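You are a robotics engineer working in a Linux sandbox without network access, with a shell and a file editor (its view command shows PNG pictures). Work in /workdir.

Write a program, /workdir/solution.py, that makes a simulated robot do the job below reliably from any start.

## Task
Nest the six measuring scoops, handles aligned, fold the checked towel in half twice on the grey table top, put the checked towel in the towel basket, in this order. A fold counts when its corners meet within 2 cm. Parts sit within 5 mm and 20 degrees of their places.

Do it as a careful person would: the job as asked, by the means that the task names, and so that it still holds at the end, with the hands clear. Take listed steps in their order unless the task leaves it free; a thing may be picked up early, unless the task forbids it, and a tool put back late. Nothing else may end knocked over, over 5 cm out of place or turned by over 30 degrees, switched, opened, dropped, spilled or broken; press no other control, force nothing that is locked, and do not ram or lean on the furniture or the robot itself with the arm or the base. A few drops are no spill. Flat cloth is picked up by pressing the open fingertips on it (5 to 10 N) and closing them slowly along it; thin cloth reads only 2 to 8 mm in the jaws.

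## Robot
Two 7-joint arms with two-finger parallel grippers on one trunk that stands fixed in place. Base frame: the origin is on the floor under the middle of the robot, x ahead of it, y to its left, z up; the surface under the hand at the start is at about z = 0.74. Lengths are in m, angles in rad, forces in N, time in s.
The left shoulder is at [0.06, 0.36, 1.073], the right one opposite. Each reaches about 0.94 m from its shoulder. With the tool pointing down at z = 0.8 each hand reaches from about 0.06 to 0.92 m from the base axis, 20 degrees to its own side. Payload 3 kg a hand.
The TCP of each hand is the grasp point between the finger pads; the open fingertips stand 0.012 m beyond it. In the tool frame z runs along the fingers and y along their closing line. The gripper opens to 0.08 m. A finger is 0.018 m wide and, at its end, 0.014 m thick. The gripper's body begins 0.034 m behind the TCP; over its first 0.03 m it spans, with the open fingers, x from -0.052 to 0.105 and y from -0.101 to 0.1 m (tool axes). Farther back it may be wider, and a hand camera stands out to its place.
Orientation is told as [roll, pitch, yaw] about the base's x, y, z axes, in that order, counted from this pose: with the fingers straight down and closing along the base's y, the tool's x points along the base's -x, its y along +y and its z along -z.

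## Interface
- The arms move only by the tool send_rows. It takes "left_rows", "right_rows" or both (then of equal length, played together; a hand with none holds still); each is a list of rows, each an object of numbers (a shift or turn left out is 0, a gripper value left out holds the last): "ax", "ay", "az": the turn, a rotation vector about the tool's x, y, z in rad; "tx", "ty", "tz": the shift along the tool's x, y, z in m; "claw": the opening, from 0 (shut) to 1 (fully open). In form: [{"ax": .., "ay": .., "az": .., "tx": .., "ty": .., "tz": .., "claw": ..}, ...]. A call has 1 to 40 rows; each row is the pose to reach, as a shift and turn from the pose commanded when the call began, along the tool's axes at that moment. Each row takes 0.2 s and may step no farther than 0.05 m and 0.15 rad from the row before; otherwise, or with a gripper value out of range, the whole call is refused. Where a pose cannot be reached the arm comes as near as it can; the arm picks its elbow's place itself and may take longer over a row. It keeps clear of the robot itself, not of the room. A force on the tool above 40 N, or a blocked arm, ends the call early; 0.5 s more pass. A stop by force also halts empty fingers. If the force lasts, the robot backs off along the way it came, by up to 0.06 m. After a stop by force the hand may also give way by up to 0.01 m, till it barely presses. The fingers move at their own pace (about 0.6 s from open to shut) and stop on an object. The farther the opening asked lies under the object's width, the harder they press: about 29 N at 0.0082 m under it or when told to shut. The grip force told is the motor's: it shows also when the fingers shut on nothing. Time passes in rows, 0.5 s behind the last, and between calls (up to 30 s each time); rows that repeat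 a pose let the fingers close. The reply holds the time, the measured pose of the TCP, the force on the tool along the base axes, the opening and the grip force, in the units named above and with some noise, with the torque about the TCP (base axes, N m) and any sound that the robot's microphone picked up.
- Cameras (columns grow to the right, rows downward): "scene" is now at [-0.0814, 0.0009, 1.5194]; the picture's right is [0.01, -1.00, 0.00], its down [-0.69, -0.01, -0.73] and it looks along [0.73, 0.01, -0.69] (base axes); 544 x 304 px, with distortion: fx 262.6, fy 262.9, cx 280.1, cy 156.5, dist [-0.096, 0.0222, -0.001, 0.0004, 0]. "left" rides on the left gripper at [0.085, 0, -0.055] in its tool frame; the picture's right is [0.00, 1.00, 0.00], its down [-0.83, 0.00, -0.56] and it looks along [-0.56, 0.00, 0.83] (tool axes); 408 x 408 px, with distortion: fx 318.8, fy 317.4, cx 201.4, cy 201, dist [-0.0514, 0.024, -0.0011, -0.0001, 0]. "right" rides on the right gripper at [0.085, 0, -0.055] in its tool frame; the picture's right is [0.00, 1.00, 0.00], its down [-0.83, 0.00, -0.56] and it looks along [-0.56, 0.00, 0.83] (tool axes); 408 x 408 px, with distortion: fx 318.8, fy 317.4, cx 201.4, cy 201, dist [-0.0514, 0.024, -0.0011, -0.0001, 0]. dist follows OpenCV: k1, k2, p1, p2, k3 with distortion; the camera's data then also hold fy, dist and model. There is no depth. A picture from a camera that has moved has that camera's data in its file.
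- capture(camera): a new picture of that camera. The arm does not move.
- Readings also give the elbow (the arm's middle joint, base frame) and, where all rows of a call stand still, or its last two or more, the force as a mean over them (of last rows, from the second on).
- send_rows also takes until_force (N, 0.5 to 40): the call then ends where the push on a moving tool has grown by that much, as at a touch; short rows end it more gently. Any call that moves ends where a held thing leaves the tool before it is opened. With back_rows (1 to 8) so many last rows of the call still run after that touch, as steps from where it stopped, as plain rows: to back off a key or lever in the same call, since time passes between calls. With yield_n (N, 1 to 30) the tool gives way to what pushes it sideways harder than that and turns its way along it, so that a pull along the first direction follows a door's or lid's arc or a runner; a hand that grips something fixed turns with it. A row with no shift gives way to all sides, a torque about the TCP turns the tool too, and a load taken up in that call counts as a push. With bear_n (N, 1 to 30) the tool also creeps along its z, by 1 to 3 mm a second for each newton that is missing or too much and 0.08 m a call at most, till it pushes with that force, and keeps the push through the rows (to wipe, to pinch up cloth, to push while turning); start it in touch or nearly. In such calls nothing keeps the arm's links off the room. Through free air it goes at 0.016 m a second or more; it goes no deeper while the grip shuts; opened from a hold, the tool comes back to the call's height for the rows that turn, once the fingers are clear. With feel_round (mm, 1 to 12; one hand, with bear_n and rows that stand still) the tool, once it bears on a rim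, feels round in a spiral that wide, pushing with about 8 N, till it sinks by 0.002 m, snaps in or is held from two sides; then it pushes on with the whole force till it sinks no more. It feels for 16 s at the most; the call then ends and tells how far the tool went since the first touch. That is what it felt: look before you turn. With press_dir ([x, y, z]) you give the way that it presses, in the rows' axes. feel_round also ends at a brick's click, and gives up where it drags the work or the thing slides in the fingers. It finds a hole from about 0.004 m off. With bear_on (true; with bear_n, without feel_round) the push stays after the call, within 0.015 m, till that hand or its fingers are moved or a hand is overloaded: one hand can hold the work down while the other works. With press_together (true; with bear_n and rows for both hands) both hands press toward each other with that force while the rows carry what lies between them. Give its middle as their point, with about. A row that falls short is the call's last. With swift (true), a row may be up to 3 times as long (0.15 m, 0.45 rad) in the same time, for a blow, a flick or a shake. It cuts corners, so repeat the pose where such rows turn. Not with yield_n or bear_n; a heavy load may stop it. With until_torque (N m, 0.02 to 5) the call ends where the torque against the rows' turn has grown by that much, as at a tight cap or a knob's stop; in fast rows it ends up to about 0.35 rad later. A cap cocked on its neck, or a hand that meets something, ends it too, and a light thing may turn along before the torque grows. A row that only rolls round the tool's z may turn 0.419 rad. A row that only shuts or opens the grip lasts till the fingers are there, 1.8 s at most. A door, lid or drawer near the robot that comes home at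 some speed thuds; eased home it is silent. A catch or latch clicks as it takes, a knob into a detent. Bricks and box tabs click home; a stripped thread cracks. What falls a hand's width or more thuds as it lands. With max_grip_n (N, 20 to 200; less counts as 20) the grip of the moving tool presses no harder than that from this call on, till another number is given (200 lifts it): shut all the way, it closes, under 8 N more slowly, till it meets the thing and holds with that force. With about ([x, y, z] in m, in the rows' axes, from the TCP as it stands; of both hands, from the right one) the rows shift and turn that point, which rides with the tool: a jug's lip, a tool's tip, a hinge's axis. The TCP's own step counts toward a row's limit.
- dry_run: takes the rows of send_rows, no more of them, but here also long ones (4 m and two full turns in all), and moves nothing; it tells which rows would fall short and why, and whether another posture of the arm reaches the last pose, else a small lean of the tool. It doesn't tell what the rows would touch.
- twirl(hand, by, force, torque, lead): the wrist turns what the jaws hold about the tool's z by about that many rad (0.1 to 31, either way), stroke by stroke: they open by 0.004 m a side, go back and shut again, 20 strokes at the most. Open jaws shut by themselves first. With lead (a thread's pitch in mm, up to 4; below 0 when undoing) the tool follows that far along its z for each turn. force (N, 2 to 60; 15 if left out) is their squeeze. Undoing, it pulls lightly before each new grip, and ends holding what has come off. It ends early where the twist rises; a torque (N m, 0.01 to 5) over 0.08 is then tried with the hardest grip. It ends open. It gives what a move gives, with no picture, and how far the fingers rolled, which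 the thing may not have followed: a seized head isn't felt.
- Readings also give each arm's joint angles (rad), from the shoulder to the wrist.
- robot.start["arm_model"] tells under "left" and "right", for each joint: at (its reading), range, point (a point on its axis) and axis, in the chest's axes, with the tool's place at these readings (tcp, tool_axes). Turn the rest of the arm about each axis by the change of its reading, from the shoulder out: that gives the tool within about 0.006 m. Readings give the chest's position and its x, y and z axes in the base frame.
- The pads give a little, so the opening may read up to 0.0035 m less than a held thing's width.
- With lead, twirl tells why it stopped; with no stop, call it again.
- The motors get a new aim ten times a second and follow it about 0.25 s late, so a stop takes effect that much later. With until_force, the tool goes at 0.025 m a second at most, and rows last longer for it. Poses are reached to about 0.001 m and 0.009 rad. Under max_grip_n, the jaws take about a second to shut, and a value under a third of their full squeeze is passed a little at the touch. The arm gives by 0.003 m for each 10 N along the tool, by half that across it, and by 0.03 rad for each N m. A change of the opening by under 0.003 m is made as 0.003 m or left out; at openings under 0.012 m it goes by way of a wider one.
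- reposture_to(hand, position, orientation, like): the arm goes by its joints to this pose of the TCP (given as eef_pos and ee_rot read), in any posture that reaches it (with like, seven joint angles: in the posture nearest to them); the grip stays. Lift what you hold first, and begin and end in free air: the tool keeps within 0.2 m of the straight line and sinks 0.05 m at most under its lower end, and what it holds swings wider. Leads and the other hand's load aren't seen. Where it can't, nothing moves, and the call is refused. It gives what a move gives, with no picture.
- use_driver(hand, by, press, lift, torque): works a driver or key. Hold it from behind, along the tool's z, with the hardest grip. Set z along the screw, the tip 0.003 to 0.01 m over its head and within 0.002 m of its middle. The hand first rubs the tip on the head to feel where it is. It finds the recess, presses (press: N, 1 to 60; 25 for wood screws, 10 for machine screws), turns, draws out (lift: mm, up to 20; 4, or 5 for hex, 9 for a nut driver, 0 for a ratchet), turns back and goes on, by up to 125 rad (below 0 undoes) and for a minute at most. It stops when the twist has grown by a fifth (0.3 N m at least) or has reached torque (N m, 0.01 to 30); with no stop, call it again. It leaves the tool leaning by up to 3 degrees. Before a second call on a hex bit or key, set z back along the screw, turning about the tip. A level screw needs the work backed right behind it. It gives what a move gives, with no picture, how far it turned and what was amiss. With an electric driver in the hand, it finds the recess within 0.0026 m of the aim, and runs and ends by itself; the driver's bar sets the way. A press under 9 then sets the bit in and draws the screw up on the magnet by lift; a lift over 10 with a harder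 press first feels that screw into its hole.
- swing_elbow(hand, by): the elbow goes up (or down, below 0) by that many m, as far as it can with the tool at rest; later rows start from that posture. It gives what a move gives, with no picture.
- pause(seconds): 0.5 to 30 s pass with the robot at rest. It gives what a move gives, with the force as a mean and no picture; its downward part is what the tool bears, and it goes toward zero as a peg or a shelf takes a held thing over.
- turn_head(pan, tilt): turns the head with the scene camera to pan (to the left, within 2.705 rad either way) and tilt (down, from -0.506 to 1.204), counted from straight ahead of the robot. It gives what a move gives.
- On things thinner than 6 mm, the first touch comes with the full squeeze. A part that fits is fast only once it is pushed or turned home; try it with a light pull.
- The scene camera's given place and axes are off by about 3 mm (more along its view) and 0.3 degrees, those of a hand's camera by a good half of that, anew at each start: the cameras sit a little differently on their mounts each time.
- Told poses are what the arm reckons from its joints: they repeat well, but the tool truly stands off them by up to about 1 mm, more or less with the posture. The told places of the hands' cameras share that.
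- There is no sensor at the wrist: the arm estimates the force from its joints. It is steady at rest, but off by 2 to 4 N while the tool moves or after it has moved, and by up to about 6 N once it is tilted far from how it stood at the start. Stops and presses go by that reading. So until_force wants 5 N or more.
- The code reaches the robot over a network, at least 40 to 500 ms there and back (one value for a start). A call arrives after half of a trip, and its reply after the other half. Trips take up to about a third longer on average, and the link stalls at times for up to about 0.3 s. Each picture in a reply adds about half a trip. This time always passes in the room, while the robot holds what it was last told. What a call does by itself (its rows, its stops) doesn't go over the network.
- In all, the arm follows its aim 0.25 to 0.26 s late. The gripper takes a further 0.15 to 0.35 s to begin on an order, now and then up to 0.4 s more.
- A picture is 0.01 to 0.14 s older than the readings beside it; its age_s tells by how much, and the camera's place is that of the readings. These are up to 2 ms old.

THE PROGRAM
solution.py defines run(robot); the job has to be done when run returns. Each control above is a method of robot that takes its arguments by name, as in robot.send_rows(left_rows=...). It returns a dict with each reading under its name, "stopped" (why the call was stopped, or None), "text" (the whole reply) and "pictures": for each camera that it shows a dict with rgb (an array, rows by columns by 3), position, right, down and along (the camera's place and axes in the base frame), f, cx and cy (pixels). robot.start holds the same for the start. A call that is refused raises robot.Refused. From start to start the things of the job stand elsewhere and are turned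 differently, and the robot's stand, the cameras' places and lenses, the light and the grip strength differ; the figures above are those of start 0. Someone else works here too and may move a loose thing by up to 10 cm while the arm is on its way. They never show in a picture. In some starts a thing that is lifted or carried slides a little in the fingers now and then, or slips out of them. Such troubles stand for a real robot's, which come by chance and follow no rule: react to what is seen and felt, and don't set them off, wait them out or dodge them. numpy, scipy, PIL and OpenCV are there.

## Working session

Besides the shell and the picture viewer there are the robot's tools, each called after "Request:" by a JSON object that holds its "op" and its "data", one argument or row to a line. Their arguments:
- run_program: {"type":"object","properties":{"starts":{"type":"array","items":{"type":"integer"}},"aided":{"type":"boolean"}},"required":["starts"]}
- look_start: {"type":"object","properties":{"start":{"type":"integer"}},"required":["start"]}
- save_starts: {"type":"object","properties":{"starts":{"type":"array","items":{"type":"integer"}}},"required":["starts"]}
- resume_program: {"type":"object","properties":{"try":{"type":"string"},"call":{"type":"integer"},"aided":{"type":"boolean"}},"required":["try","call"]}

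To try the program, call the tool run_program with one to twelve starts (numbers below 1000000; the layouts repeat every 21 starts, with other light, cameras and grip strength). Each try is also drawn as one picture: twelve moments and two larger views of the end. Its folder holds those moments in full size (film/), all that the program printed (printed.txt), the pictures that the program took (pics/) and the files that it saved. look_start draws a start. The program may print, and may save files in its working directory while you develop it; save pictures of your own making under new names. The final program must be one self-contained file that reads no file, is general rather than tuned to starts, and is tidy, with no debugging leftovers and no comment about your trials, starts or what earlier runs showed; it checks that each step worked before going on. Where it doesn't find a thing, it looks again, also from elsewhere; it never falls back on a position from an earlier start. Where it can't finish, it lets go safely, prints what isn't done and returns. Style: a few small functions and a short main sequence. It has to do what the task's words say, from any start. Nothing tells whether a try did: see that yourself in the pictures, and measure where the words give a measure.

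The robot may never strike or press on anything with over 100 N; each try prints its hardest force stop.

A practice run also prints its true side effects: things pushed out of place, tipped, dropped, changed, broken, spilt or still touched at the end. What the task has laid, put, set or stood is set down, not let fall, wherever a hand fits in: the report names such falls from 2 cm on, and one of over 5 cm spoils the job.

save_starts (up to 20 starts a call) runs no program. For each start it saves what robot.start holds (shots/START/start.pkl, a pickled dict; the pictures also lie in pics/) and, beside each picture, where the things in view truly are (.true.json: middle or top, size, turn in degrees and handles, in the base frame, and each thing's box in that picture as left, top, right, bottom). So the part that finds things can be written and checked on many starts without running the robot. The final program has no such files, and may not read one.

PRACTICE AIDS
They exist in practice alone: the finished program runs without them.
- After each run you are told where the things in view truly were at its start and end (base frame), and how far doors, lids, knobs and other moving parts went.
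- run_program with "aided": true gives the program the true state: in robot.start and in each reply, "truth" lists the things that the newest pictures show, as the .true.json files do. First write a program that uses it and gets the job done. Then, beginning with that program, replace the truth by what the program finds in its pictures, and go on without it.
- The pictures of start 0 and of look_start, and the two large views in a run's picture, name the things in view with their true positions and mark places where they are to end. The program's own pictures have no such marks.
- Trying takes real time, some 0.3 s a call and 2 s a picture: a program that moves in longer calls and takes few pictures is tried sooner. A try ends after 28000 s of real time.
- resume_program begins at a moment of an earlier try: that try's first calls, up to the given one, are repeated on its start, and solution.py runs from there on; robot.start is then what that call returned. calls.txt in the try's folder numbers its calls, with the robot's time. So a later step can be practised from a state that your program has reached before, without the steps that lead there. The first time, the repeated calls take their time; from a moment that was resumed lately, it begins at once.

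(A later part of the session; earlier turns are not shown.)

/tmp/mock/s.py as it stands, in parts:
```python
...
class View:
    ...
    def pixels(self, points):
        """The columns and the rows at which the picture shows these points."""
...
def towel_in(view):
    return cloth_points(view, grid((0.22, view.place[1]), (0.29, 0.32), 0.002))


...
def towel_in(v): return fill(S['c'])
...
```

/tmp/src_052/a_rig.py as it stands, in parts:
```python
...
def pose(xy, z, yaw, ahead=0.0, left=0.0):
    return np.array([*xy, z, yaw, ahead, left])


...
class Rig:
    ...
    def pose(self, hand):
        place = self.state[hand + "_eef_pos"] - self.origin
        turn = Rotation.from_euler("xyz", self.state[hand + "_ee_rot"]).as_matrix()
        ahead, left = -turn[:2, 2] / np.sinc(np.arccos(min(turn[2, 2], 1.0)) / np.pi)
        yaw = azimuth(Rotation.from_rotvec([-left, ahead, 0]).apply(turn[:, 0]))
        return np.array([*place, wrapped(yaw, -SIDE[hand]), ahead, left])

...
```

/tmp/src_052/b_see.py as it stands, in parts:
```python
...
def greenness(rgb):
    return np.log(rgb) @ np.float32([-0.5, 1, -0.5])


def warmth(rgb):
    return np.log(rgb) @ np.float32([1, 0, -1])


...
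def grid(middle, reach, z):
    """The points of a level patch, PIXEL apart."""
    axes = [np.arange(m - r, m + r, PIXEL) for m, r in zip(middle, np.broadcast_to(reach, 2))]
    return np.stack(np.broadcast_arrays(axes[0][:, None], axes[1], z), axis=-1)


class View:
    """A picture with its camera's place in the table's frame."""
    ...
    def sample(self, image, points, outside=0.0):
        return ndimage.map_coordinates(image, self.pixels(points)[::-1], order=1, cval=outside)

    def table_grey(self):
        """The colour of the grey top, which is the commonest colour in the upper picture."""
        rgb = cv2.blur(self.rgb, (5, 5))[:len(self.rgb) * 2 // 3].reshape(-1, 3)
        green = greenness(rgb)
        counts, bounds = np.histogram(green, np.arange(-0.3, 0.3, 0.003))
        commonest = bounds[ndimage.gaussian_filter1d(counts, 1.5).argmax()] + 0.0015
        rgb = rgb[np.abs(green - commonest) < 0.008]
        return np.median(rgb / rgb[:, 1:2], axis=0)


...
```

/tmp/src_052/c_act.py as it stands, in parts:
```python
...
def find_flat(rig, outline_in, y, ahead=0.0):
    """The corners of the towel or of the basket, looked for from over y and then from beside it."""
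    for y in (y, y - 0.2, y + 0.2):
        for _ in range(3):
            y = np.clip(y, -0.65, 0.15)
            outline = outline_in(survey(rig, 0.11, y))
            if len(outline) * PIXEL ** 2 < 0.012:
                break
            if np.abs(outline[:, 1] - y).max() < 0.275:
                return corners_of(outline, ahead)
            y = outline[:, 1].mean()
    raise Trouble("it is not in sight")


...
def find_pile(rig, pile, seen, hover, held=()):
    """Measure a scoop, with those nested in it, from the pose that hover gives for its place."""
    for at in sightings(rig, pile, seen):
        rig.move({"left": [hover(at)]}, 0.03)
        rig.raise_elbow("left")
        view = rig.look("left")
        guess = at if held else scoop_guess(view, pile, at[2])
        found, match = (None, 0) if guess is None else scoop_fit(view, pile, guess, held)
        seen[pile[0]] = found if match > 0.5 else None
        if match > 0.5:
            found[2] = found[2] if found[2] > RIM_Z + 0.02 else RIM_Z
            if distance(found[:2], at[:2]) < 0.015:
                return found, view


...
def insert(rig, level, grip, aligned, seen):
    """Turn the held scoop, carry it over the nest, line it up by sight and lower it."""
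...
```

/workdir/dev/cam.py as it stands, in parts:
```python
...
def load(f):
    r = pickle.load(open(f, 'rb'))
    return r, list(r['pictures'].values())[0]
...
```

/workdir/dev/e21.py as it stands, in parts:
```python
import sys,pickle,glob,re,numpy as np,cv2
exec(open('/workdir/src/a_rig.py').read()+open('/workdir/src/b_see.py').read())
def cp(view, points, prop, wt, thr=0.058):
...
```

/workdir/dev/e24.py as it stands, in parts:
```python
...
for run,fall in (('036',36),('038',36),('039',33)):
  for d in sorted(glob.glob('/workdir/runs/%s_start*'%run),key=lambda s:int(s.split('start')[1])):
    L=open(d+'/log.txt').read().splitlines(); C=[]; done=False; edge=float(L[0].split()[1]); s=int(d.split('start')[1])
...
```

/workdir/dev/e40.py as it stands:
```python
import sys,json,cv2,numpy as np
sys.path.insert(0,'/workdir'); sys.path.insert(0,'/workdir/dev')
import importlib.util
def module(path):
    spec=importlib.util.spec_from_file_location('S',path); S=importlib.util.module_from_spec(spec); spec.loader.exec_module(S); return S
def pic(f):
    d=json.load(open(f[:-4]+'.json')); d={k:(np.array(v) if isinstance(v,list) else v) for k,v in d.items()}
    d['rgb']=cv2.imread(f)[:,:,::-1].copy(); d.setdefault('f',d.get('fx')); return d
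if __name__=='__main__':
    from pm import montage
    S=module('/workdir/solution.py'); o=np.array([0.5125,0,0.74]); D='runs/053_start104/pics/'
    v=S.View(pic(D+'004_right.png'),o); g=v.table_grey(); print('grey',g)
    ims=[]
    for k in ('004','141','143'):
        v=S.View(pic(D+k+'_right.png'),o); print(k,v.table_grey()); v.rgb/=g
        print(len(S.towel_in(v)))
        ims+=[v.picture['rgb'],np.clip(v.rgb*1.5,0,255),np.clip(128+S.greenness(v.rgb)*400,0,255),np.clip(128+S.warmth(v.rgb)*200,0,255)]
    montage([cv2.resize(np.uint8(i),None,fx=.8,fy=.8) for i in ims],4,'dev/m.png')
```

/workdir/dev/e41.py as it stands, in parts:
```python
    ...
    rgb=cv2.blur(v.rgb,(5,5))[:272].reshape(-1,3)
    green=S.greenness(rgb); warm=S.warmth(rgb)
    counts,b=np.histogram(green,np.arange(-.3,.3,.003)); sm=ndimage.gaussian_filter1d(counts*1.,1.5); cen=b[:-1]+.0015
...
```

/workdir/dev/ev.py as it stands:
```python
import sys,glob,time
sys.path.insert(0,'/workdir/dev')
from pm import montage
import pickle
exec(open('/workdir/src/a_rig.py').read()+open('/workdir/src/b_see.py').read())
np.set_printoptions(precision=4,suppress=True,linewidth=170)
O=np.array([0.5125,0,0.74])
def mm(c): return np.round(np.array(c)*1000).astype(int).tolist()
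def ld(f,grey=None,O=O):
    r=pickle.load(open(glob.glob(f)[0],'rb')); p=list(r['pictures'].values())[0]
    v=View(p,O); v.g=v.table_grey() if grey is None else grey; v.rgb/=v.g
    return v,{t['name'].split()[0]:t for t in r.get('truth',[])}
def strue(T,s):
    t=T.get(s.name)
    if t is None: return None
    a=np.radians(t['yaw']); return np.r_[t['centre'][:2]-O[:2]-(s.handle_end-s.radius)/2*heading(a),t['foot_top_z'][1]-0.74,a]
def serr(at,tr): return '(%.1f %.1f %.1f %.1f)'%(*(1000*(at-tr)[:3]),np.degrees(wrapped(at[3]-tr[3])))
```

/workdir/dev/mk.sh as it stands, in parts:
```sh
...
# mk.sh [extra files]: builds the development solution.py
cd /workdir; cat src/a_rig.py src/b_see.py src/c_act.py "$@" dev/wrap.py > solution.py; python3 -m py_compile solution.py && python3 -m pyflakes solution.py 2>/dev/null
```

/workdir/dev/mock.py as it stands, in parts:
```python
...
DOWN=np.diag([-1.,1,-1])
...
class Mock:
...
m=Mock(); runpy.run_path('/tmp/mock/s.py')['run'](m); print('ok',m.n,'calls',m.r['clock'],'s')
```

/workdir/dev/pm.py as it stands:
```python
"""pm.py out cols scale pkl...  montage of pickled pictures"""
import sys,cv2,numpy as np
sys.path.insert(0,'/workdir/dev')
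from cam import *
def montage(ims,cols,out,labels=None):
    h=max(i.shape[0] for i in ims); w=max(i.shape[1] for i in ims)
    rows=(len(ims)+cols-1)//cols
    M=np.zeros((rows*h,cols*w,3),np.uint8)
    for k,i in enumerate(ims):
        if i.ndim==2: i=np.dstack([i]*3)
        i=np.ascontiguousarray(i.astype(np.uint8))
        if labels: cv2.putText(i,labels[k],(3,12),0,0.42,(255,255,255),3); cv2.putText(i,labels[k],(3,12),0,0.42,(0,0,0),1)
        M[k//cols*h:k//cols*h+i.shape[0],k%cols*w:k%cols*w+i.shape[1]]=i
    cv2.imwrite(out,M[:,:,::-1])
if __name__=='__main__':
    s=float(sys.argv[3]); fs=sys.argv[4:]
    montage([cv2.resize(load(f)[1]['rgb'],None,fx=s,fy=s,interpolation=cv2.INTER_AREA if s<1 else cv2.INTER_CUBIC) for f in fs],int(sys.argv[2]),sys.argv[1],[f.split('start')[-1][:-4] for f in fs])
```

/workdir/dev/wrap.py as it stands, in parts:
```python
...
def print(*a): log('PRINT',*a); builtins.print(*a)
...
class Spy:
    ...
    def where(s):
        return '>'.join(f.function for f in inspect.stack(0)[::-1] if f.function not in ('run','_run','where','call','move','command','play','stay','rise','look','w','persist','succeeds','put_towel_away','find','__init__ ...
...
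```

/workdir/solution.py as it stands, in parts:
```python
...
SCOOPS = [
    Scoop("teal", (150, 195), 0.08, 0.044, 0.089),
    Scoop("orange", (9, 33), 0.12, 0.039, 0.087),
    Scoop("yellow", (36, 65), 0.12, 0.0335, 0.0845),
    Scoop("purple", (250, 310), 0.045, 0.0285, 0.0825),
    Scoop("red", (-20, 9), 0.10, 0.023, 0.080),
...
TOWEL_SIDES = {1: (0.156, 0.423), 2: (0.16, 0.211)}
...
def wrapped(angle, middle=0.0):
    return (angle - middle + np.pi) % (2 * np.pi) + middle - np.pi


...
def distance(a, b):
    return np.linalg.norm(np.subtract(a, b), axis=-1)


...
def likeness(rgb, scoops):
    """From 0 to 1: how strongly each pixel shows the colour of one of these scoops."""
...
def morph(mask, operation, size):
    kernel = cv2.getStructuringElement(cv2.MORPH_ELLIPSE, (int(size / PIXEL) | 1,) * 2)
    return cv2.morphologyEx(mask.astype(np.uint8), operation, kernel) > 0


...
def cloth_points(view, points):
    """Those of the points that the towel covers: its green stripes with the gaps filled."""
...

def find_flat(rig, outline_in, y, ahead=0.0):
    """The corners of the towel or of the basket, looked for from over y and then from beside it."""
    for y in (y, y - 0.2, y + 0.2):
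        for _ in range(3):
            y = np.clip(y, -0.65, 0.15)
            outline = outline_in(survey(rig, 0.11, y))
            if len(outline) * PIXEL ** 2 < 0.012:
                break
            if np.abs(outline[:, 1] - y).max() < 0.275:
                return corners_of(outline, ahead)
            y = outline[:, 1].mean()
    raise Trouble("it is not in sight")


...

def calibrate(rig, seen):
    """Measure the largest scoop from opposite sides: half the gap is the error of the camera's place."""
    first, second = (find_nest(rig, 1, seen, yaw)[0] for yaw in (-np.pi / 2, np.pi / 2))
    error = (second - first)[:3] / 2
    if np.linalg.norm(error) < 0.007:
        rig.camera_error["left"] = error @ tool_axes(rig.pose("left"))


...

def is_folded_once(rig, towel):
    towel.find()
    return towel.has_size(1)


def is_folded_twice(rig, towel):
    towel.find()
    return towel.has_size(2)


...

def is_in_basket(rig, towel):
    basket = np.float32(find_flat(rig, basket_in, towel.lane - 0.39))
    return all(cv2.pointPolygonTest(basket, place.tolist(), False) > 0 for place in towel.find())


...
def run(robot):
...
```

```bash
cd /workdir && python3 - <<'E'
p='src/b_see.py'; s=open(p).read()
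old='''        """The colour of the grey top, which is the commonest colour in the upper picture."""
        rgb = cv2.blur(self.rgb, (5, 5))[:len(self.rgb) * 2 // 3].reshape(-1, 3)
        green = greenness(rgb)
'''
new='''        """The colour of the grey top: the commonest in the upper picture, leaving tan things out."""
        rgb = cv2.blur(self.rgb, (5, 5))[:len(self.rgb) * 2 // 3].reshape(-1, 3)
        rgb = rgb[warmth(rgb) < np.median(warmth(rgb)) + 0.2]
        green = greenness(rgb)
'''
assert old in s; open(p,'w').write(s.replace(old,new))
p='src/c_act.py'; s=open(p).read()
old='''            y = np.clip(y, -0.65, 0.15)
'''
new='''            y = np.clip(y, -0.65, rig.pose("left")[1] - 0.26)
'''
assert old in s; open(p,'w').write(s.replace(old,new))
E
cat src/a_rig.py src/b_see.py src/c_act.py > solution.py
sed -i 's/^    green=S.greenness(rgb); warm=S.warmth(rgb)/    rgb=rgb[S.warmth(rgb)<np.median(S.warmth(rgb))+0.2]; green=S.greenness(rgb); warm=S.warmth(rgb)/' dev/e41.py; python3 dev/e41.py | head -14
cat > dev/e42.py <<'E'
import sys,glob,json,cv2,numpy as np
sys.path.insert(0,'/workdir/dev')
from e40 import *
from scipy import ndimage
S=module('/workdir/solution.py'); S0=module('/tmp/solution_052.py'); o=np.array([0.5125,0,0.74])
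F={}
for d in sorted(glob.glob('/workdir/runs/*_start*')):
    s=int(d.split('start')[1].split('_')[0])
    for f in sorted(glob.glob(d+'/pics/0*_left.png'))[1:2]:
        p=json.load(open(f[:-4]+'.json'))
        if abs(p['position'][2]-1.115)<0.02 and abs(p['position'][1]-.29)<.02: F[s]=f
print(len(F))
rows=[]
for s,f in sorted(F.items()):
    v=S.View(pic(f),o); g=v.table_grey(); g0=S0.View(pic(f),o).table_grey()
    pts=S.grid((0.012,0.28),(0.006,0.1),0.0).reshape(-1,3)
    c=np.stack([v.sample(v.rgb[...,k],pts) for k in range(3)],1); c=c[c[:,1]>0]; t=np.median(c/c[:,1:2],axis=0)
    rgb=cv2.blur(v.rgb,(5,5))[:272].reshape(-1,3); rgb=rgb[S.warmth(rgb)<np.median(S.warmth(rgb))+0.2]
    green=S.greenness(rgb); warm=S.warmth(rgb)
    counts,b=np.histogram(green,np.arange(-.3,.3,.003)); sm=ndimage.gaussian_filter1d(counts*1.,1.5); cen=b[:-1]+.0015
    at=np.abs(cen-S.greenness(t))<0.008
    far=np.abs(cen-S.greenness(t))>0.018
    k=np.argmax(sm*far)
    rows.append((s,S.greenness(t),S.warmth(t),S.greenness(g/t),S.warmth(g/t),sm[at].max()/sm[k],cen[k]-S.greenness(t),S.greenness(g/g0),S.warmth(g/g0)))
R=np.array(rows); np.set_printoptions(precision=3,suppress=True,linewidth=150)
print('start green warm | err green, warm | peak ratio, rival at, change')
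print('min',R.min(0)); print('max',R.max(0))
print(R[np.argsort(R[:,5])][:6])
E
python3 dev/e42.py
```

```text
89
start green warm | err green, warm | peak ratio, rival at, median warm
min [ 0.    -0.022 -0.148 -0.003 -0.034  1.956  0.018  0.029]
max [111.      0.049   0.286   0.008   0.014   3.429   0.092   0.08 ]
[[ 34.      0.021   0.005   0.008  -0.012   1.956   0.02    0.046]
 [ 92.      0.038  -0.148   0.002   0.006   2.136   0.02    0.076]
 [  3.      0.017   0.091   0.006  -0.004   2.145   0.024   0.049]
 [ 84.      0.025  -0.052   0.002   0.006   2.151   0.018   0.058]
 [ 98.     -0.016  -0.089   0.002  -0.001   2.164   0.02    0.058]
 [ 86.      0.005   0.069   0.006  -0.002   2.176   0.03    0.053]
 [104.     -0.01    0.01    0.002  -0.003   2.25    0.02    0.068]
 [ 20.      0.021  -0.101   0.002  -0.002   2.271   0.02    0.071]
 [ 96.      0.03    0.073   0.001  -0.034   2.321   0.019   0.044]
 [109.      0.017  -0.044   0.002  -0.007   2.321   0.02    0.054]
99
start green warm | err green, warm | peak ratio, rival at, change
min [ 0.    -0.024 -0.256 -0.006 -0.074  1.033 -0.02  -0.    -0.002]
max [111.      0.07    0.222   0.017   0.055   6.442   0.027   0.     -0.   ]
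[[ 80.     -0.006   0.03    0.017   0.024   1.033   0.02   -0.     -0.   ]
 [ 78.      0.036   0.045   0.011   0.019   1.314   0.02   -0.     -0.   ]
 [  7.      0.051   0.075   0.005   0.002   1.767   0.02   -0.     -0.   ]
 [  2.      0.028   0.069   0.004   0.024   1.957   0.018  -0.     -0.   ]
 [ 96.      0.028   0.036   0.004   0.04    2.057   0.018  -0.     -0.   ]
 [106.      0.      0.113   0.004   0.035   2.109   0.019  -0.     -0.   ]]
```

```bash
cd /workdir && cat > dev/e43.py <<'E'
import sys,glob,json,cv2,numpy as np
sys.path.insert(0,'/workdir/dev')
from e40 import *
from scipy import ndimage
S=module('/workdir/solution.py'); o0=np.array([0,0,0.74]); o=np.array([0.5125,0,0.74])
F={}
for d in sorted(glob.glob('/workdir/runs/*_start*')):
    s=int(d.split('start')[1].split('_')[0])
    for f in sorted(glob.glob(d+'/pics/00[1-9]_right.png'))[:1]:
        p=json.load(open(f[:-4]+'.json'))
        if abs(p['position'][1]+0.1)<0.01 and abs(p['position'][2]-1.24)<0.01 and abs(p['position'][0]-.62)<.01: F[s]=f
rows=[]
for s,f in sorted(F.items()):
    view=S.View(pic(f),o0); view.rgb/=view.table_grey()
    points = S.grid(view.place[:2] - [0.1, 0], (0.12, 0.3), 0.0)[:, ::3]
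    steps = 0
    for image in (np.log(view.rgb[..., 1]), 2 * S.warmth(view.rgb)):
        image = ndimage.median_filter(view.sample(image, points), (13, 3))
        steps = np.hypot(steps, ndimage.gaussian_filter(image, (2, 1), order=(1, 0)))
    green = S.morph(view.sample(S.greenness(view.rgb), points) > 0.07, cv2.MORPH_DILATE, 0.005)
    scores = np.where(green, 0, steps / (steps + 0.03)).mean(axis=1); x=points[:,0,0]
    k=scores.argmax(); far=np.abs(x-x[k])>0.008; j=(scores*far).argmax()
    rows.append((s,(x[k]-0.5125)*1000,scores[k],scores[k]/scores[j],(x[j]-x[k])*1000))
R=np.array(rows); np.set_printoptions(precision=2,suppress=True,linewidth=150)
print('start err score ratio rival'); print('min',R.min(0)); print('max',R.max(0))
print(R[np.argsort(R[:,3])][:8]); print(R[np.argsort(R[:,2])][:5])
E
python3 dev/e43.py; sed -n 1,12p dev/e32.py; ls runs | sed 's/_start.*//' | uniq -c | tail -22 | tr '\n' ' '
```

```text
start err score ratio rival
min [   0.     -3.      0.58    1.83 -108.  ]
max [111.     4.6    0.75   2.48  69.  ]
[[  41.      1.7     0.6     1.83   69.  ]
 [  12.      2.9     0.65    1.83 -104.  ]
 [  83.      2.1     0.58    1.86   69.  ]
 [  30.      1.2     0.61    1.87 -104.  ]
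 [  54.      2.8     0.63    1.9   -45.  ]
 [   9.      1.2     0.63    1.91 -104.  ]
 [  36.      4.3     0.59    1.91 -105.  ]
 [ 111.     -0.3     0.61    1.91  -45.  ]]
[[  83.      2.1     0.58    1.86   69.  ]
 [  36.      4.3     0.59    1.91 -105.  ]
 [  17.      3.6     0.59    2.19   69.  ]
 [ 106.      0.5     0.59    1.97  -98.  ]
 [  41.      1.7     0.6     1.83   69.  ]]
"""replay towel corners on an unaided run's pictures"""
exec(open('/workdir/dev/ev.py').read())
from pm import montage
from cam import loadpng
import cv2
d=sys.argv[1]; fs=sorted(glob.glob(d+'/pics/*_right.png'))[1:]
v=View(loadpng(fs[0]),np.array([0,0,.74])); grey=v.table_grey(); v.rgb/=grey; edge=front_edge(v); print('edge',edge,grey)
ims=[];lab=[]
for f in fs:
    if f[-13:-10] not in sys.argv[2:]: continue
    v=View(loadpng(f),np.array([edge,0,.74])); v.rgb/=grey
    pts=towel_in(v); c=corners_of(pts,0.0)
     12 032      12 033      12 034      12 035      12 036       1 037      12 038      12 039       1 040      12 041       2 042       8 043       8 044       4 045       4 046      12 047       8 048       2 049      12 050      12 051      12 052      12 053 
```

```bash
cd /workdir && cat dev/mock.py; nproc
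```

```text
"""Kinematic stand-in with scripted vision: catches crashes and row limits in src/."""
import pickle,glob,sys,os,numpy as np
from scipy.spatial.transform import Rotation as Rot
DOWN=np.diag([-1.,1,-1])
class Refused(Exception): pass
class Mock:
    Refused=Refused
    def __init__(s):
        s.start=pickle.load(open('/workdir/shots/7/start.pkl','rb')); s.r=dict(s.start); s.n=0
    def send_rows(s,**kw):
        r=dict(s.r); r['stopped']=None; r['pictures']={}; r['text']=''
        for h in ('left','right'):
            rows=kw.get(h+'_rows')
            if not rows: continue
            n=len(rows); assert 1<=n<=40,n
            p0=np.array(r[h+'_eef_pos']); R0=Rot.from_euler('xyz',r[h+'_ee_rot']).as_matrix()@DOWN; p,R=p0,R0
            for w in rows:
                assert all(type(v) is float for v in w.values()),w
                q=p0+R0@[w.get(k,0) for k in('tx','ty','tz')]; Q=R0@Rot.from_rotvec([w.get(k,0) for k in('ax','ay','az')]).as_matrix()
                assert np.linalg.norm(q-p)<=0.05 and Rot.from_matrix(R.T@Q).magnitude()<=0.15,('step',s.n,np.linalg.norm(q-p),Rot.from_matrix(R.T@Q).magnitude())
                p,R=q,Q
                if 'claw' in w: assert 0<=w['claw']<=1; r[h+'_grip_width']=max(0.08*w['claw'],0.0035 if 'max_grip_n' in kw else 0.05 if 0.068<s.r[h+'_grip_width']<0.07 else 0.002)
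            r[h+'_eef_pos']=p.tolist(); r[h+'_ee_rot']=Rot.from_matrix(R@DOWN).as_euler('xyz').tolist()
        r['clock']+=0.2*n+0.7; s.r=r; s.n+=1; return r
    def swing_elbow(s,hand,by): s.n+=1; s.r=dict(s.r,stopped=None,text=""); return s.r
    def capture(s,camera): return dict(stopped=None,text='',pictures={camera:s.start['pictures'][camera]})
os.makedirs('/tmp/mock',exist_ok=True); os.chdir('/tmp/mock'); os.system('rm -f /tmp/mock/*')
src=open('/workdir/solution.py').read()
FAKE='''
W={s:np.array(p) for s,p in zip(SCOOPS,[(0.11,0.36,RIM_Z,1.57),(0.22,0.36,RIM_Z,1.57),(0.32,0.35,RIM_Z,1.57),(0.27,0.48,RIM_Z,-1.57),(0.16,0.49,RIM_Z,-1.57),(0.08,0.5,RIM_Z,-1.57)])}
S={'c':np.array([[.012,.261],[.054,-.16],[.369,-.139],[.327,.282]])}
def front_edge(v): return 0.5125
def scoop_guess(v,p,z=0): return W[p[0]].copy()
def fallen_pose(v,s,n): return np.r_[n[:2],0.03],Rotation.from_euler('ZYZ',[1,TILT.pop(),1.5]).as_matrix()
_isn=is_nested; ONCE=[3]
def is_nested(rig,level,a,seen):
    r=_isn(rig,level,a,seen)
    if level in ONCE: ONCE.pop(); seen[SCOOPS[level]]=None; return False
    return r
FAN=[0.7]; TILT=[0,1.5]
_li=lay_in_basket
def lay_in_basket(*a): _li(*a); S['c']=np.array([[.1,-.26],[.1,-.42],[.31,-.42],[.31,-.26]])
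def handle_heading(v,s,a): return a[3]+(FAN.pop() if FAN else 0)
def scoop_fit(v,p,g,*a,**k): return np.array(g),0.8
def fill(c): a=np.linspace(0,1,300)[:,None,None]; b=a.swapaxes(0,1); return (c[0]*(1-a)*(1-b)+c[1]*a*(1-b)+c[2]*a*b+c[3]*(1-a)*b).reshape(-1,2)
def towel_in(v): return fill(S['c'])
def basket_in(v): return fill(np.array([[.07,-.215],[.07,-.465],[.35,-.465],[.35,-.215]]))
def see_corner(rig,hand,near,*a,**k): return np.array(near)
_sl=slide
def slide(rig,c,g,*a,**k): _sl(rig,c,g,*a,**k); S['c']=g
_fo=fold_over
def fold_over(rig,t,*a,**k):
    c=t.corners; _fo(rig,t,*a,**k); d=distance(c[1],c[2])/2; S['c']=np.array([[.2-d,c[0,1]],[.2-d,c[1,1]],[.2,c[1,1]],[.2,c[0,1]]])
'''
k='# ======== development wrapper'
src=src.replace(k,FAKE+k) if k in src else src+FAKE
open('/tmp/mock/s.py','w').write(src)
import runpy
m=Mock(); runpy.run_path('/tmp/mock/s.py')['run'](m); print('ok',m.n,'calls',m.r['clock'],'s')
2
```

```bash
cd /workdir && cat > dev/replay.py <<'E'
"""replay.py run... : real perception on recorded pictures; logs the margins of every threshold"""
import sys,glob,json,pickle,inspect,numpy as np,cv2
sys.path.insert(0,'/workdir/dev')
from e40 import *
from scipy.spatial.transform import Rotation as Rot
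from scipy import ndimage
src=open('/workdir/dev/mock.py').read().split("os.makedirs")[0]; exec(src)
class Diverged(BaseException): pass
class Rep(Mock):
    def __init__(s,d):
        Mock.__init__(s); s.q={h:sorted(glob.glob(d+'/pics/*_%s.png'%h))[1:] for h in ('left','right')}
    def capture(s,camera):
        R=Rot.from_euler('xyz',s.r[camera+'_ee_rot']).as_matrix()@DOWN; at=np.array(s.r[camera+'_eef_pos'])+R@[0.085,0,-0.055]
        while s.q[camera]:
            f=s.q[camera].pop(0); p=pic(f); s.f=f
            if np.linalg.norm(p['position']-at)<0.02: return dict(pictures={camera:p})
            raise Diverged(f)
        raise Diverged('out')
def one(d):
    S=module('/workdir/solution.py'); m=Rep(d); L=[]
    def rec(k,v): L.append((k,float(v),m.f.split('runs/')[-1]))
    def tr(name,show):
        f=getattr(S,name)
        def w(*a,**k):
            o=f(*a,**k); show(o,*a,**k); return o
        setattr(S,name,w)
    def caller(): return [f.function for f in inspect.stack(0)[3:] if f.function[0]!='<' and f.function!='w'][0]
    tr('scoop_fit',lambda o,v,p,g,held=(),**k: rec('fit %s%s'%(caller(),' held' if held else ' pile' if len(p)>1 else ''),o[1]))
    def sg(o,view,pile,z=S.RIM_Z):
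        if view.place[2]>0.3: rec('guess far found',o is not None)
        points = S.grid((0.24, 0.28), (0.26, 0.41), z)
        patch = S.morph(view.sample(S.likeness(view.rgb,pile), points) > 0.7, cv2.MORPH_CLOSE, 0.007)
        rec('guess ratio '+('far' if view.place[2]>0.3 else 'near'),ndimage.distance_transform_edt(ndimage.binary_fill_holes(patch)).max()*.001/pile[0].radius)
    tr('scoop_guess',sg)
    tr('see_corner',lambda o,rig,h,near,out,*a: rec('corner %s'%('far' if a else 'near'),1 if o is None else S.distance(o,near)))
    def hs(o,rig,t,n): 
        sides=np.sort(S.distance(t.corners,np.roll(t.corners,1,axis=0))); rec('size%d'%n,np.abs(sides-np.repeat(S.TOWEL_SIDES[n],2)).max())
    tr('is_folded_once',lambda o,r,t:hs(o,r,t,1)); tr('is_folded_twice',lambda o,r,t:hs(o,r,t,2))
    def ff(o,rig,fn,*a):
        s=np.sort(S.distance(o,np.roll(o,1,axis=0)))
        if fn.__name__=='basket_in': rec('basket short',s[0]); rec('basket long',s[3]); B[:]=[np.float32(o)]
    B=[]; tr('find_flat',ff)
    tr('is_in_basket',lambda o,r,t: rec('in basket',min(cv2.pointPolygonTest(B[0],p.tolist(),True) for p in t.corners)))
    tr('calibrate',lambda o,rig,seen: rec('calib',np.linalg.norm(rig.camera_error['left'])))
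    tr('is_nested',lambda o,rig,l,al,seen: rec('handle',9 if seen[S.SCOOPS[l]] is None else abs(S.wrapped(seen[S.SCOOPS[l]][3]-al))))
    try: S.run(m); end='end'
    except Diverged as e: end='diverged '+str(e)[-14:]
    return L,end
if __name__=='__main__':
    from multiprocessing import Pool
    ds=[d for r in sys.argv[1:] for d in sorted(glob.glob('/workdir/runs/%s_start*'%r))]
    res=Pool(2).map(one,ds,1)
    print([(d.split('start')[1],e) for d,(L,e) in zip(ds,res) if e!='end'])
    A=[x for L,e in res for x in L]
    for k in sorted({a[0] for a in A}):
        v=sorted((a[1],a[2]) for a in A if a[0]==k)
        print('%-22s n=%3d  min %.3f p5 %.3f med %.3f p95 %.3f max %.3f   %s | %s'%(k,len(v),v[0][0],v[len(v)//20][0],v[len(v)//2][0],v[-1-len(v)//20][0],v[-1][0],v[0][1].replace('/pics',''),v[-1][1].replace('/pics','')))
E
time python3 dev/replay.py 047 052 053
```

```text
[('80', 'diverged /141_right.png'), ('83', 'diverged s/034_left.png'), ('91', 'diverged /142_right.png'), ('95', 'diverged s/083_left.png'), ('96', 'diverged s/059_left.png'), ('97', 'diverged s/085_left.png'), ('103', 'diverged s/107_left.png'), ('104', 'diverged /143_right.png'), ('105', 'diverged s/082_left.png'), ('108', 'diverged s/107_left.png'), ('109', 'diverged s/057_left.png')]
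basket long            n= 75  min 0.273 p5 0.274 med 0.275 p95 0.277 max 0.277   053_start106/229_right.png | 053_start102/224_right.png
basket short           n= 75  min 0.243 p5 0.243 med 0.245 p95 0.247 max 0.247   053_start106/229_right.png | 052_start93/245_right.png
calib                  n= 36  min 0.000 p5 0.001 med 0.002 p95 0.004 max 0.004   053_start105/016_left.png | 053_start103/017_left.png
corner far             n= 75  min 0.003 p5 0.004 med 0.008 p95 0.018 max 0.020   047_start77/167_right.png | 047_start79/200_right.png
corner near            n= 75  min 0.000 p5 0.001 med 0.003 p95 0.006 max 0.008   047_start78/184_left.png | 047_start82/190_right.png
fit find_pile          n=272  min 0.640 p5 0.721 med 0.831 p95 0.907 max 0.929   053_start103/017_left.png | 053_start106/099_left.png
fit find_pile held     n=154  min 0.577 p5 0.711 med 0.773 p95 0.899 max 0.913   053_start103/082_left.png | 047_start80/033_left.png
fit find_pile pile     n=154  min 0.567 p5 0.710 med 0.774 p95 0.852 max 0.881   053_start103/092_left.png | 052_start99/067_left.png
fit insert             n=154  min 0.676 p5 0.715 med 0.839 p95 0.899 max 0.912   052_start97/035_left.png | 047_start87/033_left.png
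fit is_nested          n=154  min 0.808 p5 0.837 med 0.931 p95 0.968 max 0.977   052_start90/112_left.png | 047_start81/044_left.png
guess far found        n=252  min 1.000 p5 1.000 med 1.000 p95 1.000 max 1.000   047_start76/008_left.png | 053_start111/009_left.png
guess ratio far        n=252  min 0.978 p5 0.984 med 1.025 p95 1.069 max 1.076   047_start78/009_left.png | 053_start110/009_left.png
guess ratio near       n=426  min 0.932 p5 0.956 med 0.986 p95 1.015 max 1.034   053_start111/067_left.png | 053_start103/048_left.png
handle                 n=154  min 0.000 p5 0.002 med 0.018 p95 0.070 max 0.134   053_start104/114_left.png | 047_start81/114_left.png
in basket              n= 25  min 0.014 p5 0.018 med 0.024 p95 0.028 max 0.029   047_start77/244_right.png | 047_start85/255_right.png
size1                  n= 25  min 0.003 p5 0.004 med 0.005 p95 0.008 max 0.009   053_start101/177_right.png | 052_start93/180_right.png
size2                  n= 25  min 0.005 p5 0.006 med 0.012 p95 0.015 max 0.015   047_start81/211_right.png | 053_start102/209_right.png
real	1m46.187s
user	3m9.146s
sys	0m19.516s
```

```bash
cd /workdir && cat > dev/e44.py <<'E'
import sys,glob
sys.path.insert(0,'/workdir/dev')
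from e40 import *
from pm import montage
S=module('/workdir/solution.py'); o=np.array([0.5125,0,0.74]); D='runs/053_start103/pics/'
fs=sorted(glob.glob(D+'*_left.png')); g=S.View(pic(fs[1]),o).table_grey(); print(g)
ims=[]
for k,n in (('017',1),('082',3),('092',4)):
    v=S.View(pic(D+k+'_left.png'),o); v.rgb/=g
    chroma = v.rgb @ np.exp(2j*np.pi/3*np.arange(3))/v.rgb.sum(-1)
    ims+=[v.picture['rgb'],S.likeness(v.rgb,S.SCOOPS[:n])*255,np.clip(abs(chroma)*1000,0,255)]
montage(ims,3,'dev/m.png')
E
python3 dev/e44.py
```

```text
[0.9665751  1.         0.97975564]
```

View /workdir/dev/m.png

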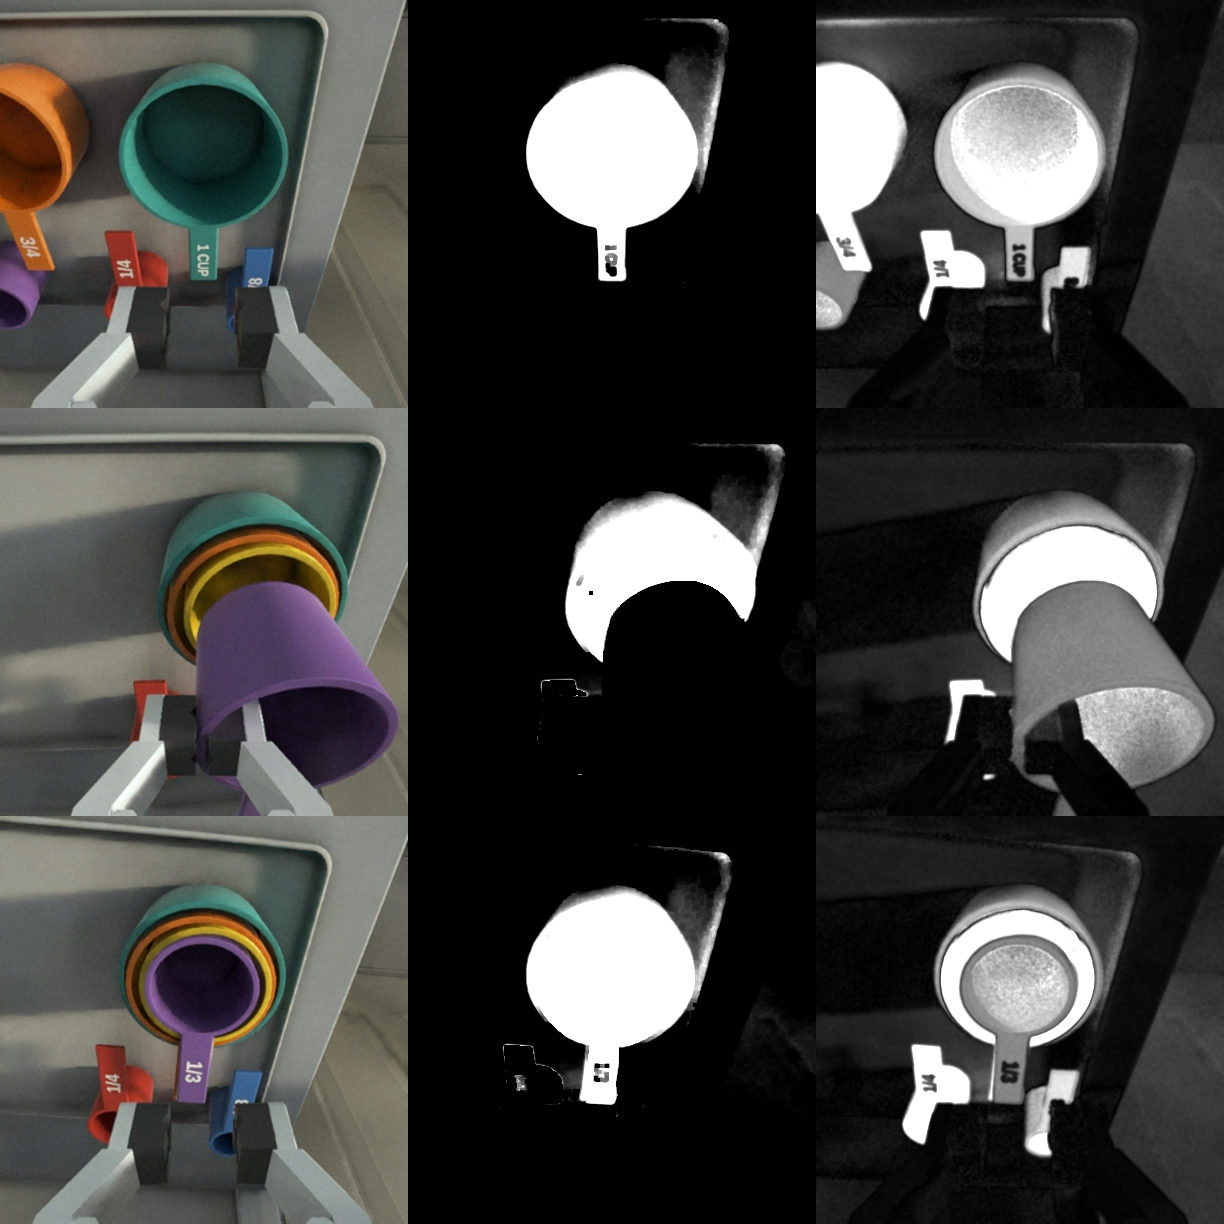

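```bash
cd /workdir && python3 - <<'E'
import glob,re,numpy as np
good=[];bad=[]
for f in sorted(glob.glob('runs/0[345]*_start*/log.txt')):
    for l in open(f):
        m=re.match(r'\s+fit (\d+) (\S+) (\w+) (\[.*?\]) (-?\d+) q(-?[\d.]+) err (\[.*?\]) (-?\d+) tilt (\S+)',l)
        if m:
            e=np.array(eval(m[7])); r=(float(m[6]),m[2],m[3],e.tolist(),float(m[9]),f[5:-8])
            (bad if np.hypot(*e[:2])>6 or r[4]>15 else good).append(r)
print(len(good),len(bad))
print('lowest true:'); [print(' ',r) for r in sorted(good)[:10]]
print('highest false:'); [print(' ',r) for r in sorted(bad)[::-1][:32]]
E
```

```text
3213 217
lowest true:
  (0.07, 'is_nested', 'orange', [4, -2, -57], 0.0, '044_start4')
  (0.12, 'insert', 'teal', [-3, -1, -6], 0.0, '031_start62')
  (0.23, 'add_scoop', 'red', [0, 1, -28], 0.0, '038_start13')
  (0.24, 'insert', 'teal', [1, -2, -9], 0.0, '031_start61')
  (0.27, 'insert', 'teal', [-2, -1, -6], 0.0, '031_start62')
  (0.36, 'insert', 'teal', [0, 0, -5], 0.0, '031_start61')
  (0.36, 'insert', 'teal', [0, 4, -3], 0.0, '031_start62')
  (0.36, 'insert', 'teal', [2, -1, 1], 0.0, '031_start64')
  (0.37, 'insert', 'teal', [-2, 1, -2], 0.0, '031_start62')
  (0.37, 'insert', 'teal', [-1, 5, 2], 0.0, '031_start62')
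highest false:
  (0.92, 'is_nested', 'purple', [4, 5, -3], 0.0, '032_start74')
  (0.9, 'is_nested', 'yellow', [-6, 1, 6], 0.0, '036_start6')
  (0.9, 'is_nested', 'yellow', [-6, 1, 2], 0.0, '032_start62')
  (0.89, 'is_nested', 'red', [0, -8, 8], 0.0, '036_start6')
  (0.88, 'is_nested', 'yellow', [-6, 2, 5], 0.0, '036_start11')
  (0.87, 'is_nested', 'red', [1, -6, 6], 0.0, '032_start72')
  (0.87, 'is_nested', 'red', [0, -7, 8], 0.0, '036_start4')
  (0.86, 'is_nested', 'red', [1, -6, 5], 0.0, '036_start5')
  (0.85, 'is_nested', 'red', [-1, -6, 8], 0.0, '041_start34')
  (0.85, 'is_nested', 'red', [-1, -9, 8], 0.0, '036_start7')
  (0.85, 'is_nested', 'red', [-2, -8, 8], 0.0, '032_start64')
  (0.84, 'insert', 'purple', [-1, 6, -4], 1.0, '032_start71')
  (0.83, 'is_nested', 'red', [1, -9, 5], 0.0, '032_start62')
  (0.82, 'is_nested', 'red', [1, -6, 5], 0.0, '046_start3')
  (0.82, 'insert', 'blue', [-1, 6, -3], 2.0, '032_start71')
  (0.81, 'is_nested', 'red', [-2, 6, 4], 0.0, '031_start62')
  (0.74, 'add_scoop', 'purple', [0, -2, -9], 180.0, '043_start8')
  (0.71, 'find_nest', 'teal', [6, -12, 28], 0.0, '046_start3')
  (0.63, 'is_nested', 'red', [0, 7, -52], 0.0, '041_start44')
  (0.61, 'add_scoop', 'blue', [0, 4, -24], 35.0, '043_start3')
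  (0.59, 'is_nested', 'red', [6, 7, -56], 0.0, '041_start44')
  (0.56, 'find_nest', 'teal', [33, 42, 6], 0.0, '045_start2')
  (0.55, 'find_nest', 'teal', [15, 22, 4], 0.0, '045_start2')
  (0.55, 'add_scoop', 'red', [0, -4, -25], 37.0, '044_start17')
  (0.54, 'add_scoop', 'blue', [26, 20, -49], 35.0, '043_start3')
  (0.53, 'find_nest', 'teal', [32, 42, 6], 0.0, '045_start2')
  (0.53, 'find_nest', 'teal', [16, 22, 4], 0.0, '045_start2')
  (0.53, 'find_nest', 'teal', [-4, -5, -14], 0.0, '044_start13')
  (0.52, 'add_scoop', 'red', [-1, -4, -26], 37.0, '044_start17')
  (0.52, 'add_scoop', 'blue', [18, 28, -46], 35.0, '043_start3')
  (0.51, 'insert', 'purple', [-3, -6, -4], 1.0, '031_start67')
  (0.5, 'add_scoop', 'purple', [1, -3, -19], 88.0, '041_start27')
```

```bash
cd /workdir && python3 - <<'E'
p='src/c_act.py'; s=open(p).read()
old='''        seen[pile[0]] = found if match > 0.5 else None
        if match > 0.5:
'''
new='''        seen[pile[0]] = found if match > 0.43 else None
        if seen[pile[0]] is not None:
'''
assert old in s; open(p,'w').write(s.replace(old,new))
E
cat src/a_rig.py src/b_see.py src/c_act.py > solution.py; ls shots | sort -n | tr '\n' ' '; ls shots/7 shots/7/pics; python3 -c "
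import json; d=json.load(open('shots/7/pics/000_scene.true.json')); print(json.dumps(d)[:1500])"
```

```text
0 1 2 3 4 5 6 7 8 9 10 11 12 13 14 15 16 17 18 19 20 21 22 23 24 25 26 27 28 29 30 31 32 33 34 35 36 37 38 39 shots/7:
pics
start.pkl

shots/7/pics:
000_left.json
000_left.png
000_left.true.json
000_right.json
000_right.png
000_right.true.json
000_scene.json
000_scene.png
000_scene.true.json
{"time_s": 0.0, "things": [{"name": "orange measuring scoop", "centre": [0.735, 0.381, 0.769], "size": [0.126, 0.078, 0.05], "yaw": 90.0, "tilt": 0, "foot_top_z": [0.744, 0.794], "box": [151, 139, 185, 161]}, {"name": "yellow measuring scoop", "centre": [0.835, 0.377, 0.769], "size": [0.118, 0.067, 0.05], "yaw": 90.0, "tilt": 0, "foot_top_z": [0.744, 0.794], "box": [159, 125, 190, 143]}, {"name": "purple measuring scoop", "centre": [0.785, 0.458, 0.769], "size": [0.111, 0.057, 0.049], "yaw": -90.0, "tilt": 0, "foot_top_z": [0.744, 0.793], "box": [137, 135, 165, 152]}, {"name": "red measuring scoop", "centre": [0.677, 0.462, 0.769], "size": [0.103, 0.046, 0.049], "yaw": -90.0, "tilt": 0, "foot_top_z": [0.744, 0.793], "box": [129, 154, 156, 171]}, {"name": "blue measuring scoop", "centre": [0.589, 0.473, 0.768], "size": [0.096, 0.036, 0.049], "yaw": -90.0, "tilt": 0, "foot_top_z": [0.744, 0.793], "box": [120, 172, 147, 188]}, {"name": "checked towel", "centre": [0.706, 0.058, 0.741], "corners": [[0.566, -0.16, 0.741], [0.881, -0.139, 0.741], [0.839, 0.282, 0.742], [0.524, 0.261, 0.741]], "top_z": 0.743, "own_corners": [[0.524, 0.261, 0.741], [0.566, -0.16, 0.741], [0.881, -0.139, 0.741], [0.839, 0.282, 0.742]], "lies_open": 1.0, "box": [193, 126, 310, 197]}, {"name": "grey table top", "top": [0.78, 0.04, 0.74], "size": [1.26, 0.515], "yaw": -90.0}, {"name": "towel basket", "top":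 [0.723, -0.34, 0.744], "size": [0.244, 0.274], "yaw": -90.0}, {"name": "teal measuring scoop", "cen
```

```bash
cd /workdir && cat > dev/e45.py <<'E'
import sys,glob,json,cv2,numpy as np
sys.path.insert(0,'/workdir/dev')
from e40 import *
from scipy import ndimage
S=module('/workdir/solution.py'); o=np.array([0.5125,0,0.74])
F={}
for d in sorted(glob.glob('/workdir/runs/*_start*')):
    s=int(d.split('start')[1].split('_')[0])
    for f in sorted(glob.glob(d+'/pics/00[1-9]_right.png'))[:1]:
        p=json.load(open(f[:-4]+'.json'))
        if abs(p['position'][1]+0.1)<0.01 and abs(p['position'][2]-1.24)<0.01 and abs(p['position'][0]-.62)<.01: F[s]=f
rows=[]
for s,f in sorted(F.items()):
    v=S.View(pic(f),o); v.rgb/=v.table_grey()
    T=[t for t in json.load(open('shots/%d/pics/000_scene.true.json'%(s%21)))['things'] if 'checked' in t['name']][0]
    c=np.array(T['own_corners'])[:,:2]-o[:2]
    pts=S.grid((0.22,-0.1),(0.215,0.29),0.002)
    m=np.zeros(pts.shape[:2],np.uint8); cv2.fillConvexPoly(m,np.int32((c-pts[0,0,:2])[:,::-1]*1000),1)
    inside=ndimage.distance_transform_edt(m)>15; d=ndimage.distance_transform_edt(1-m)
    green,warm,light=(v.sample(i,pts) for i in (S.greenness(v.rgb),S.warmth(v.rgb),v.rgb[...,1]))
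    inside&=light>0
    w=ndimage.uniform_filter(warm,5)[inside]
    g=ndimage.uniform_filter(green,5)
    ring=(d>15)&(d<30)&(light>0)&(warm<0.42)
    got=np.zeros_like(m); cl=S.cloth_points(v,pts); ij=np.int32(np.round((cl-pts[0,0,:2])*1000)); got[ij[:,0],ij[:,1]]=1
    rows.append((s,np.percentile(w,0.5),np.percentile(w,99.5),np.percentile(g[ring],99.5),np.percentile(g[inside],50),(got[inside]>0).mean(),(got[d>15]>0).sum()))
R=np.array(rows); np.set_printoptions(precision=3,suppress=True,linewidth=150)
print('start warm lo, hi, ring green hi, towel green med, covered, outside'); print('min',R.min(0)); print('max',R.max(0))
for k,sg in ((1,1),(2,-1),(3,-1),(4,1),(5,1)): print(k); print(R[np.argsort(sg*R[:,k])][:4])
E
python3 dev/e45.py
```

```text
start warm lo, hi, ring green hi, towel green med, covered, outside
min [ 0.    -0.151  0.125  0.007  0.081  0.996  0.   ]
max [ 111.      -0.092    0.195    0.176    0.091    1.    3837.   ]
1
[[ 103.      -0.151    0.154    0.022    0.086    0.999 3091.   ]
 [  80.      -0.14     0.142    0.008    0.084    1.    1059.   ]
 [   7.      -0.138    0.133    0.013    0.085    1.       0.   ]
 [  51.      -0.136    0.127    0.05     0.086    1.      21.   ]]
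2
[[  96.      -0.119    0.195    0.052    0.087    0.999    0.   ]
 [  24.      -0.108    0.171    0.029    0.086    0.998    8.   ]
 [  34.      -0.118    0.161    0.048    0.081    1.       0.   ]
 [ 103.      -0.151    0.154    0.022    0.086    0.999 3091.   ]]
3
[[ 36.     -0.109   0.133   0.176   0.089   0.997 307.   ]
 [ 99.     -0.102   0.141   0.107   0.088   0.998 201.   ]
 [ 12.     -0.113   0.136   0.066   0.088   0.998  61.   ]
 [ 54.     -0.125   0.151   0.065   0.087   0.999 116.   ]]
4
[[  34.      -0.118    0.161    0.048    0.081    1.       0.   ]
 [  80.      -0.14     0.142    0.008    0.084    1.    1059.   ]
 [   3.      -0.127    0.139    0.015    0.084    0.996    0.   ]
 [  93.      -0.132    0.146    0.048    0.084    1.      21.   ]]
5
[[  53.      -0.099    0.135    0.018    0.088    0.996    0.   ]
 [   3.      -0.127    0.139    0.015    0.084    0.996    0.   ]
 [  36.      -0.109    0.133    0.176    0.089    0.997  307.   ]
 [  19.      -0.126    0.141    0.043    0.087    0.997 1178.   ]]
```

```bash
cd /workdir && cat >> dev/e45.py <<'E'
from pm import montage
print(R[np.argsort(-R[:,6])][:10,[0,6]].T)
ims=[];lab=[]
for s in R[np.argsort(-R[:,6])][:8,0].astype(int):
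    v=S.View(pic(F[s]),o); v.rgb/=v.table_grey(); cl=S.towel_in(v); im=v.picture['rgb'].copy()
    u,w=v.pixels(np.c_[cl,np.full(len(cl),.002)]); mk=np.zeros(im.shape[:2],np.uint8); mk[np.clip(np.int32(w+.5),0,407),np.clip(np.int32(u+.5),0,407)]=1
    cs,_=cv2.findContours(mk,cv2.RETR_EXTERNAL,cv2.CHAIN_APPROX_NONE); cv2.drawContours(im,cs,-1,(255,0,0),1); ims.append(im[:290,:340]); lab.append(str(s))
montage(ims,4,'dev/m.png',lab)
E
python3 dev/e45.py | tail -2
```

```text
[[  82.  103.   50.    8.   29.   40.   19.   92.   80.  101.]
 [3837. 3091. 2771. 2677. 2642. 2234. 1178. 1157. 1059. 1059.]]
```

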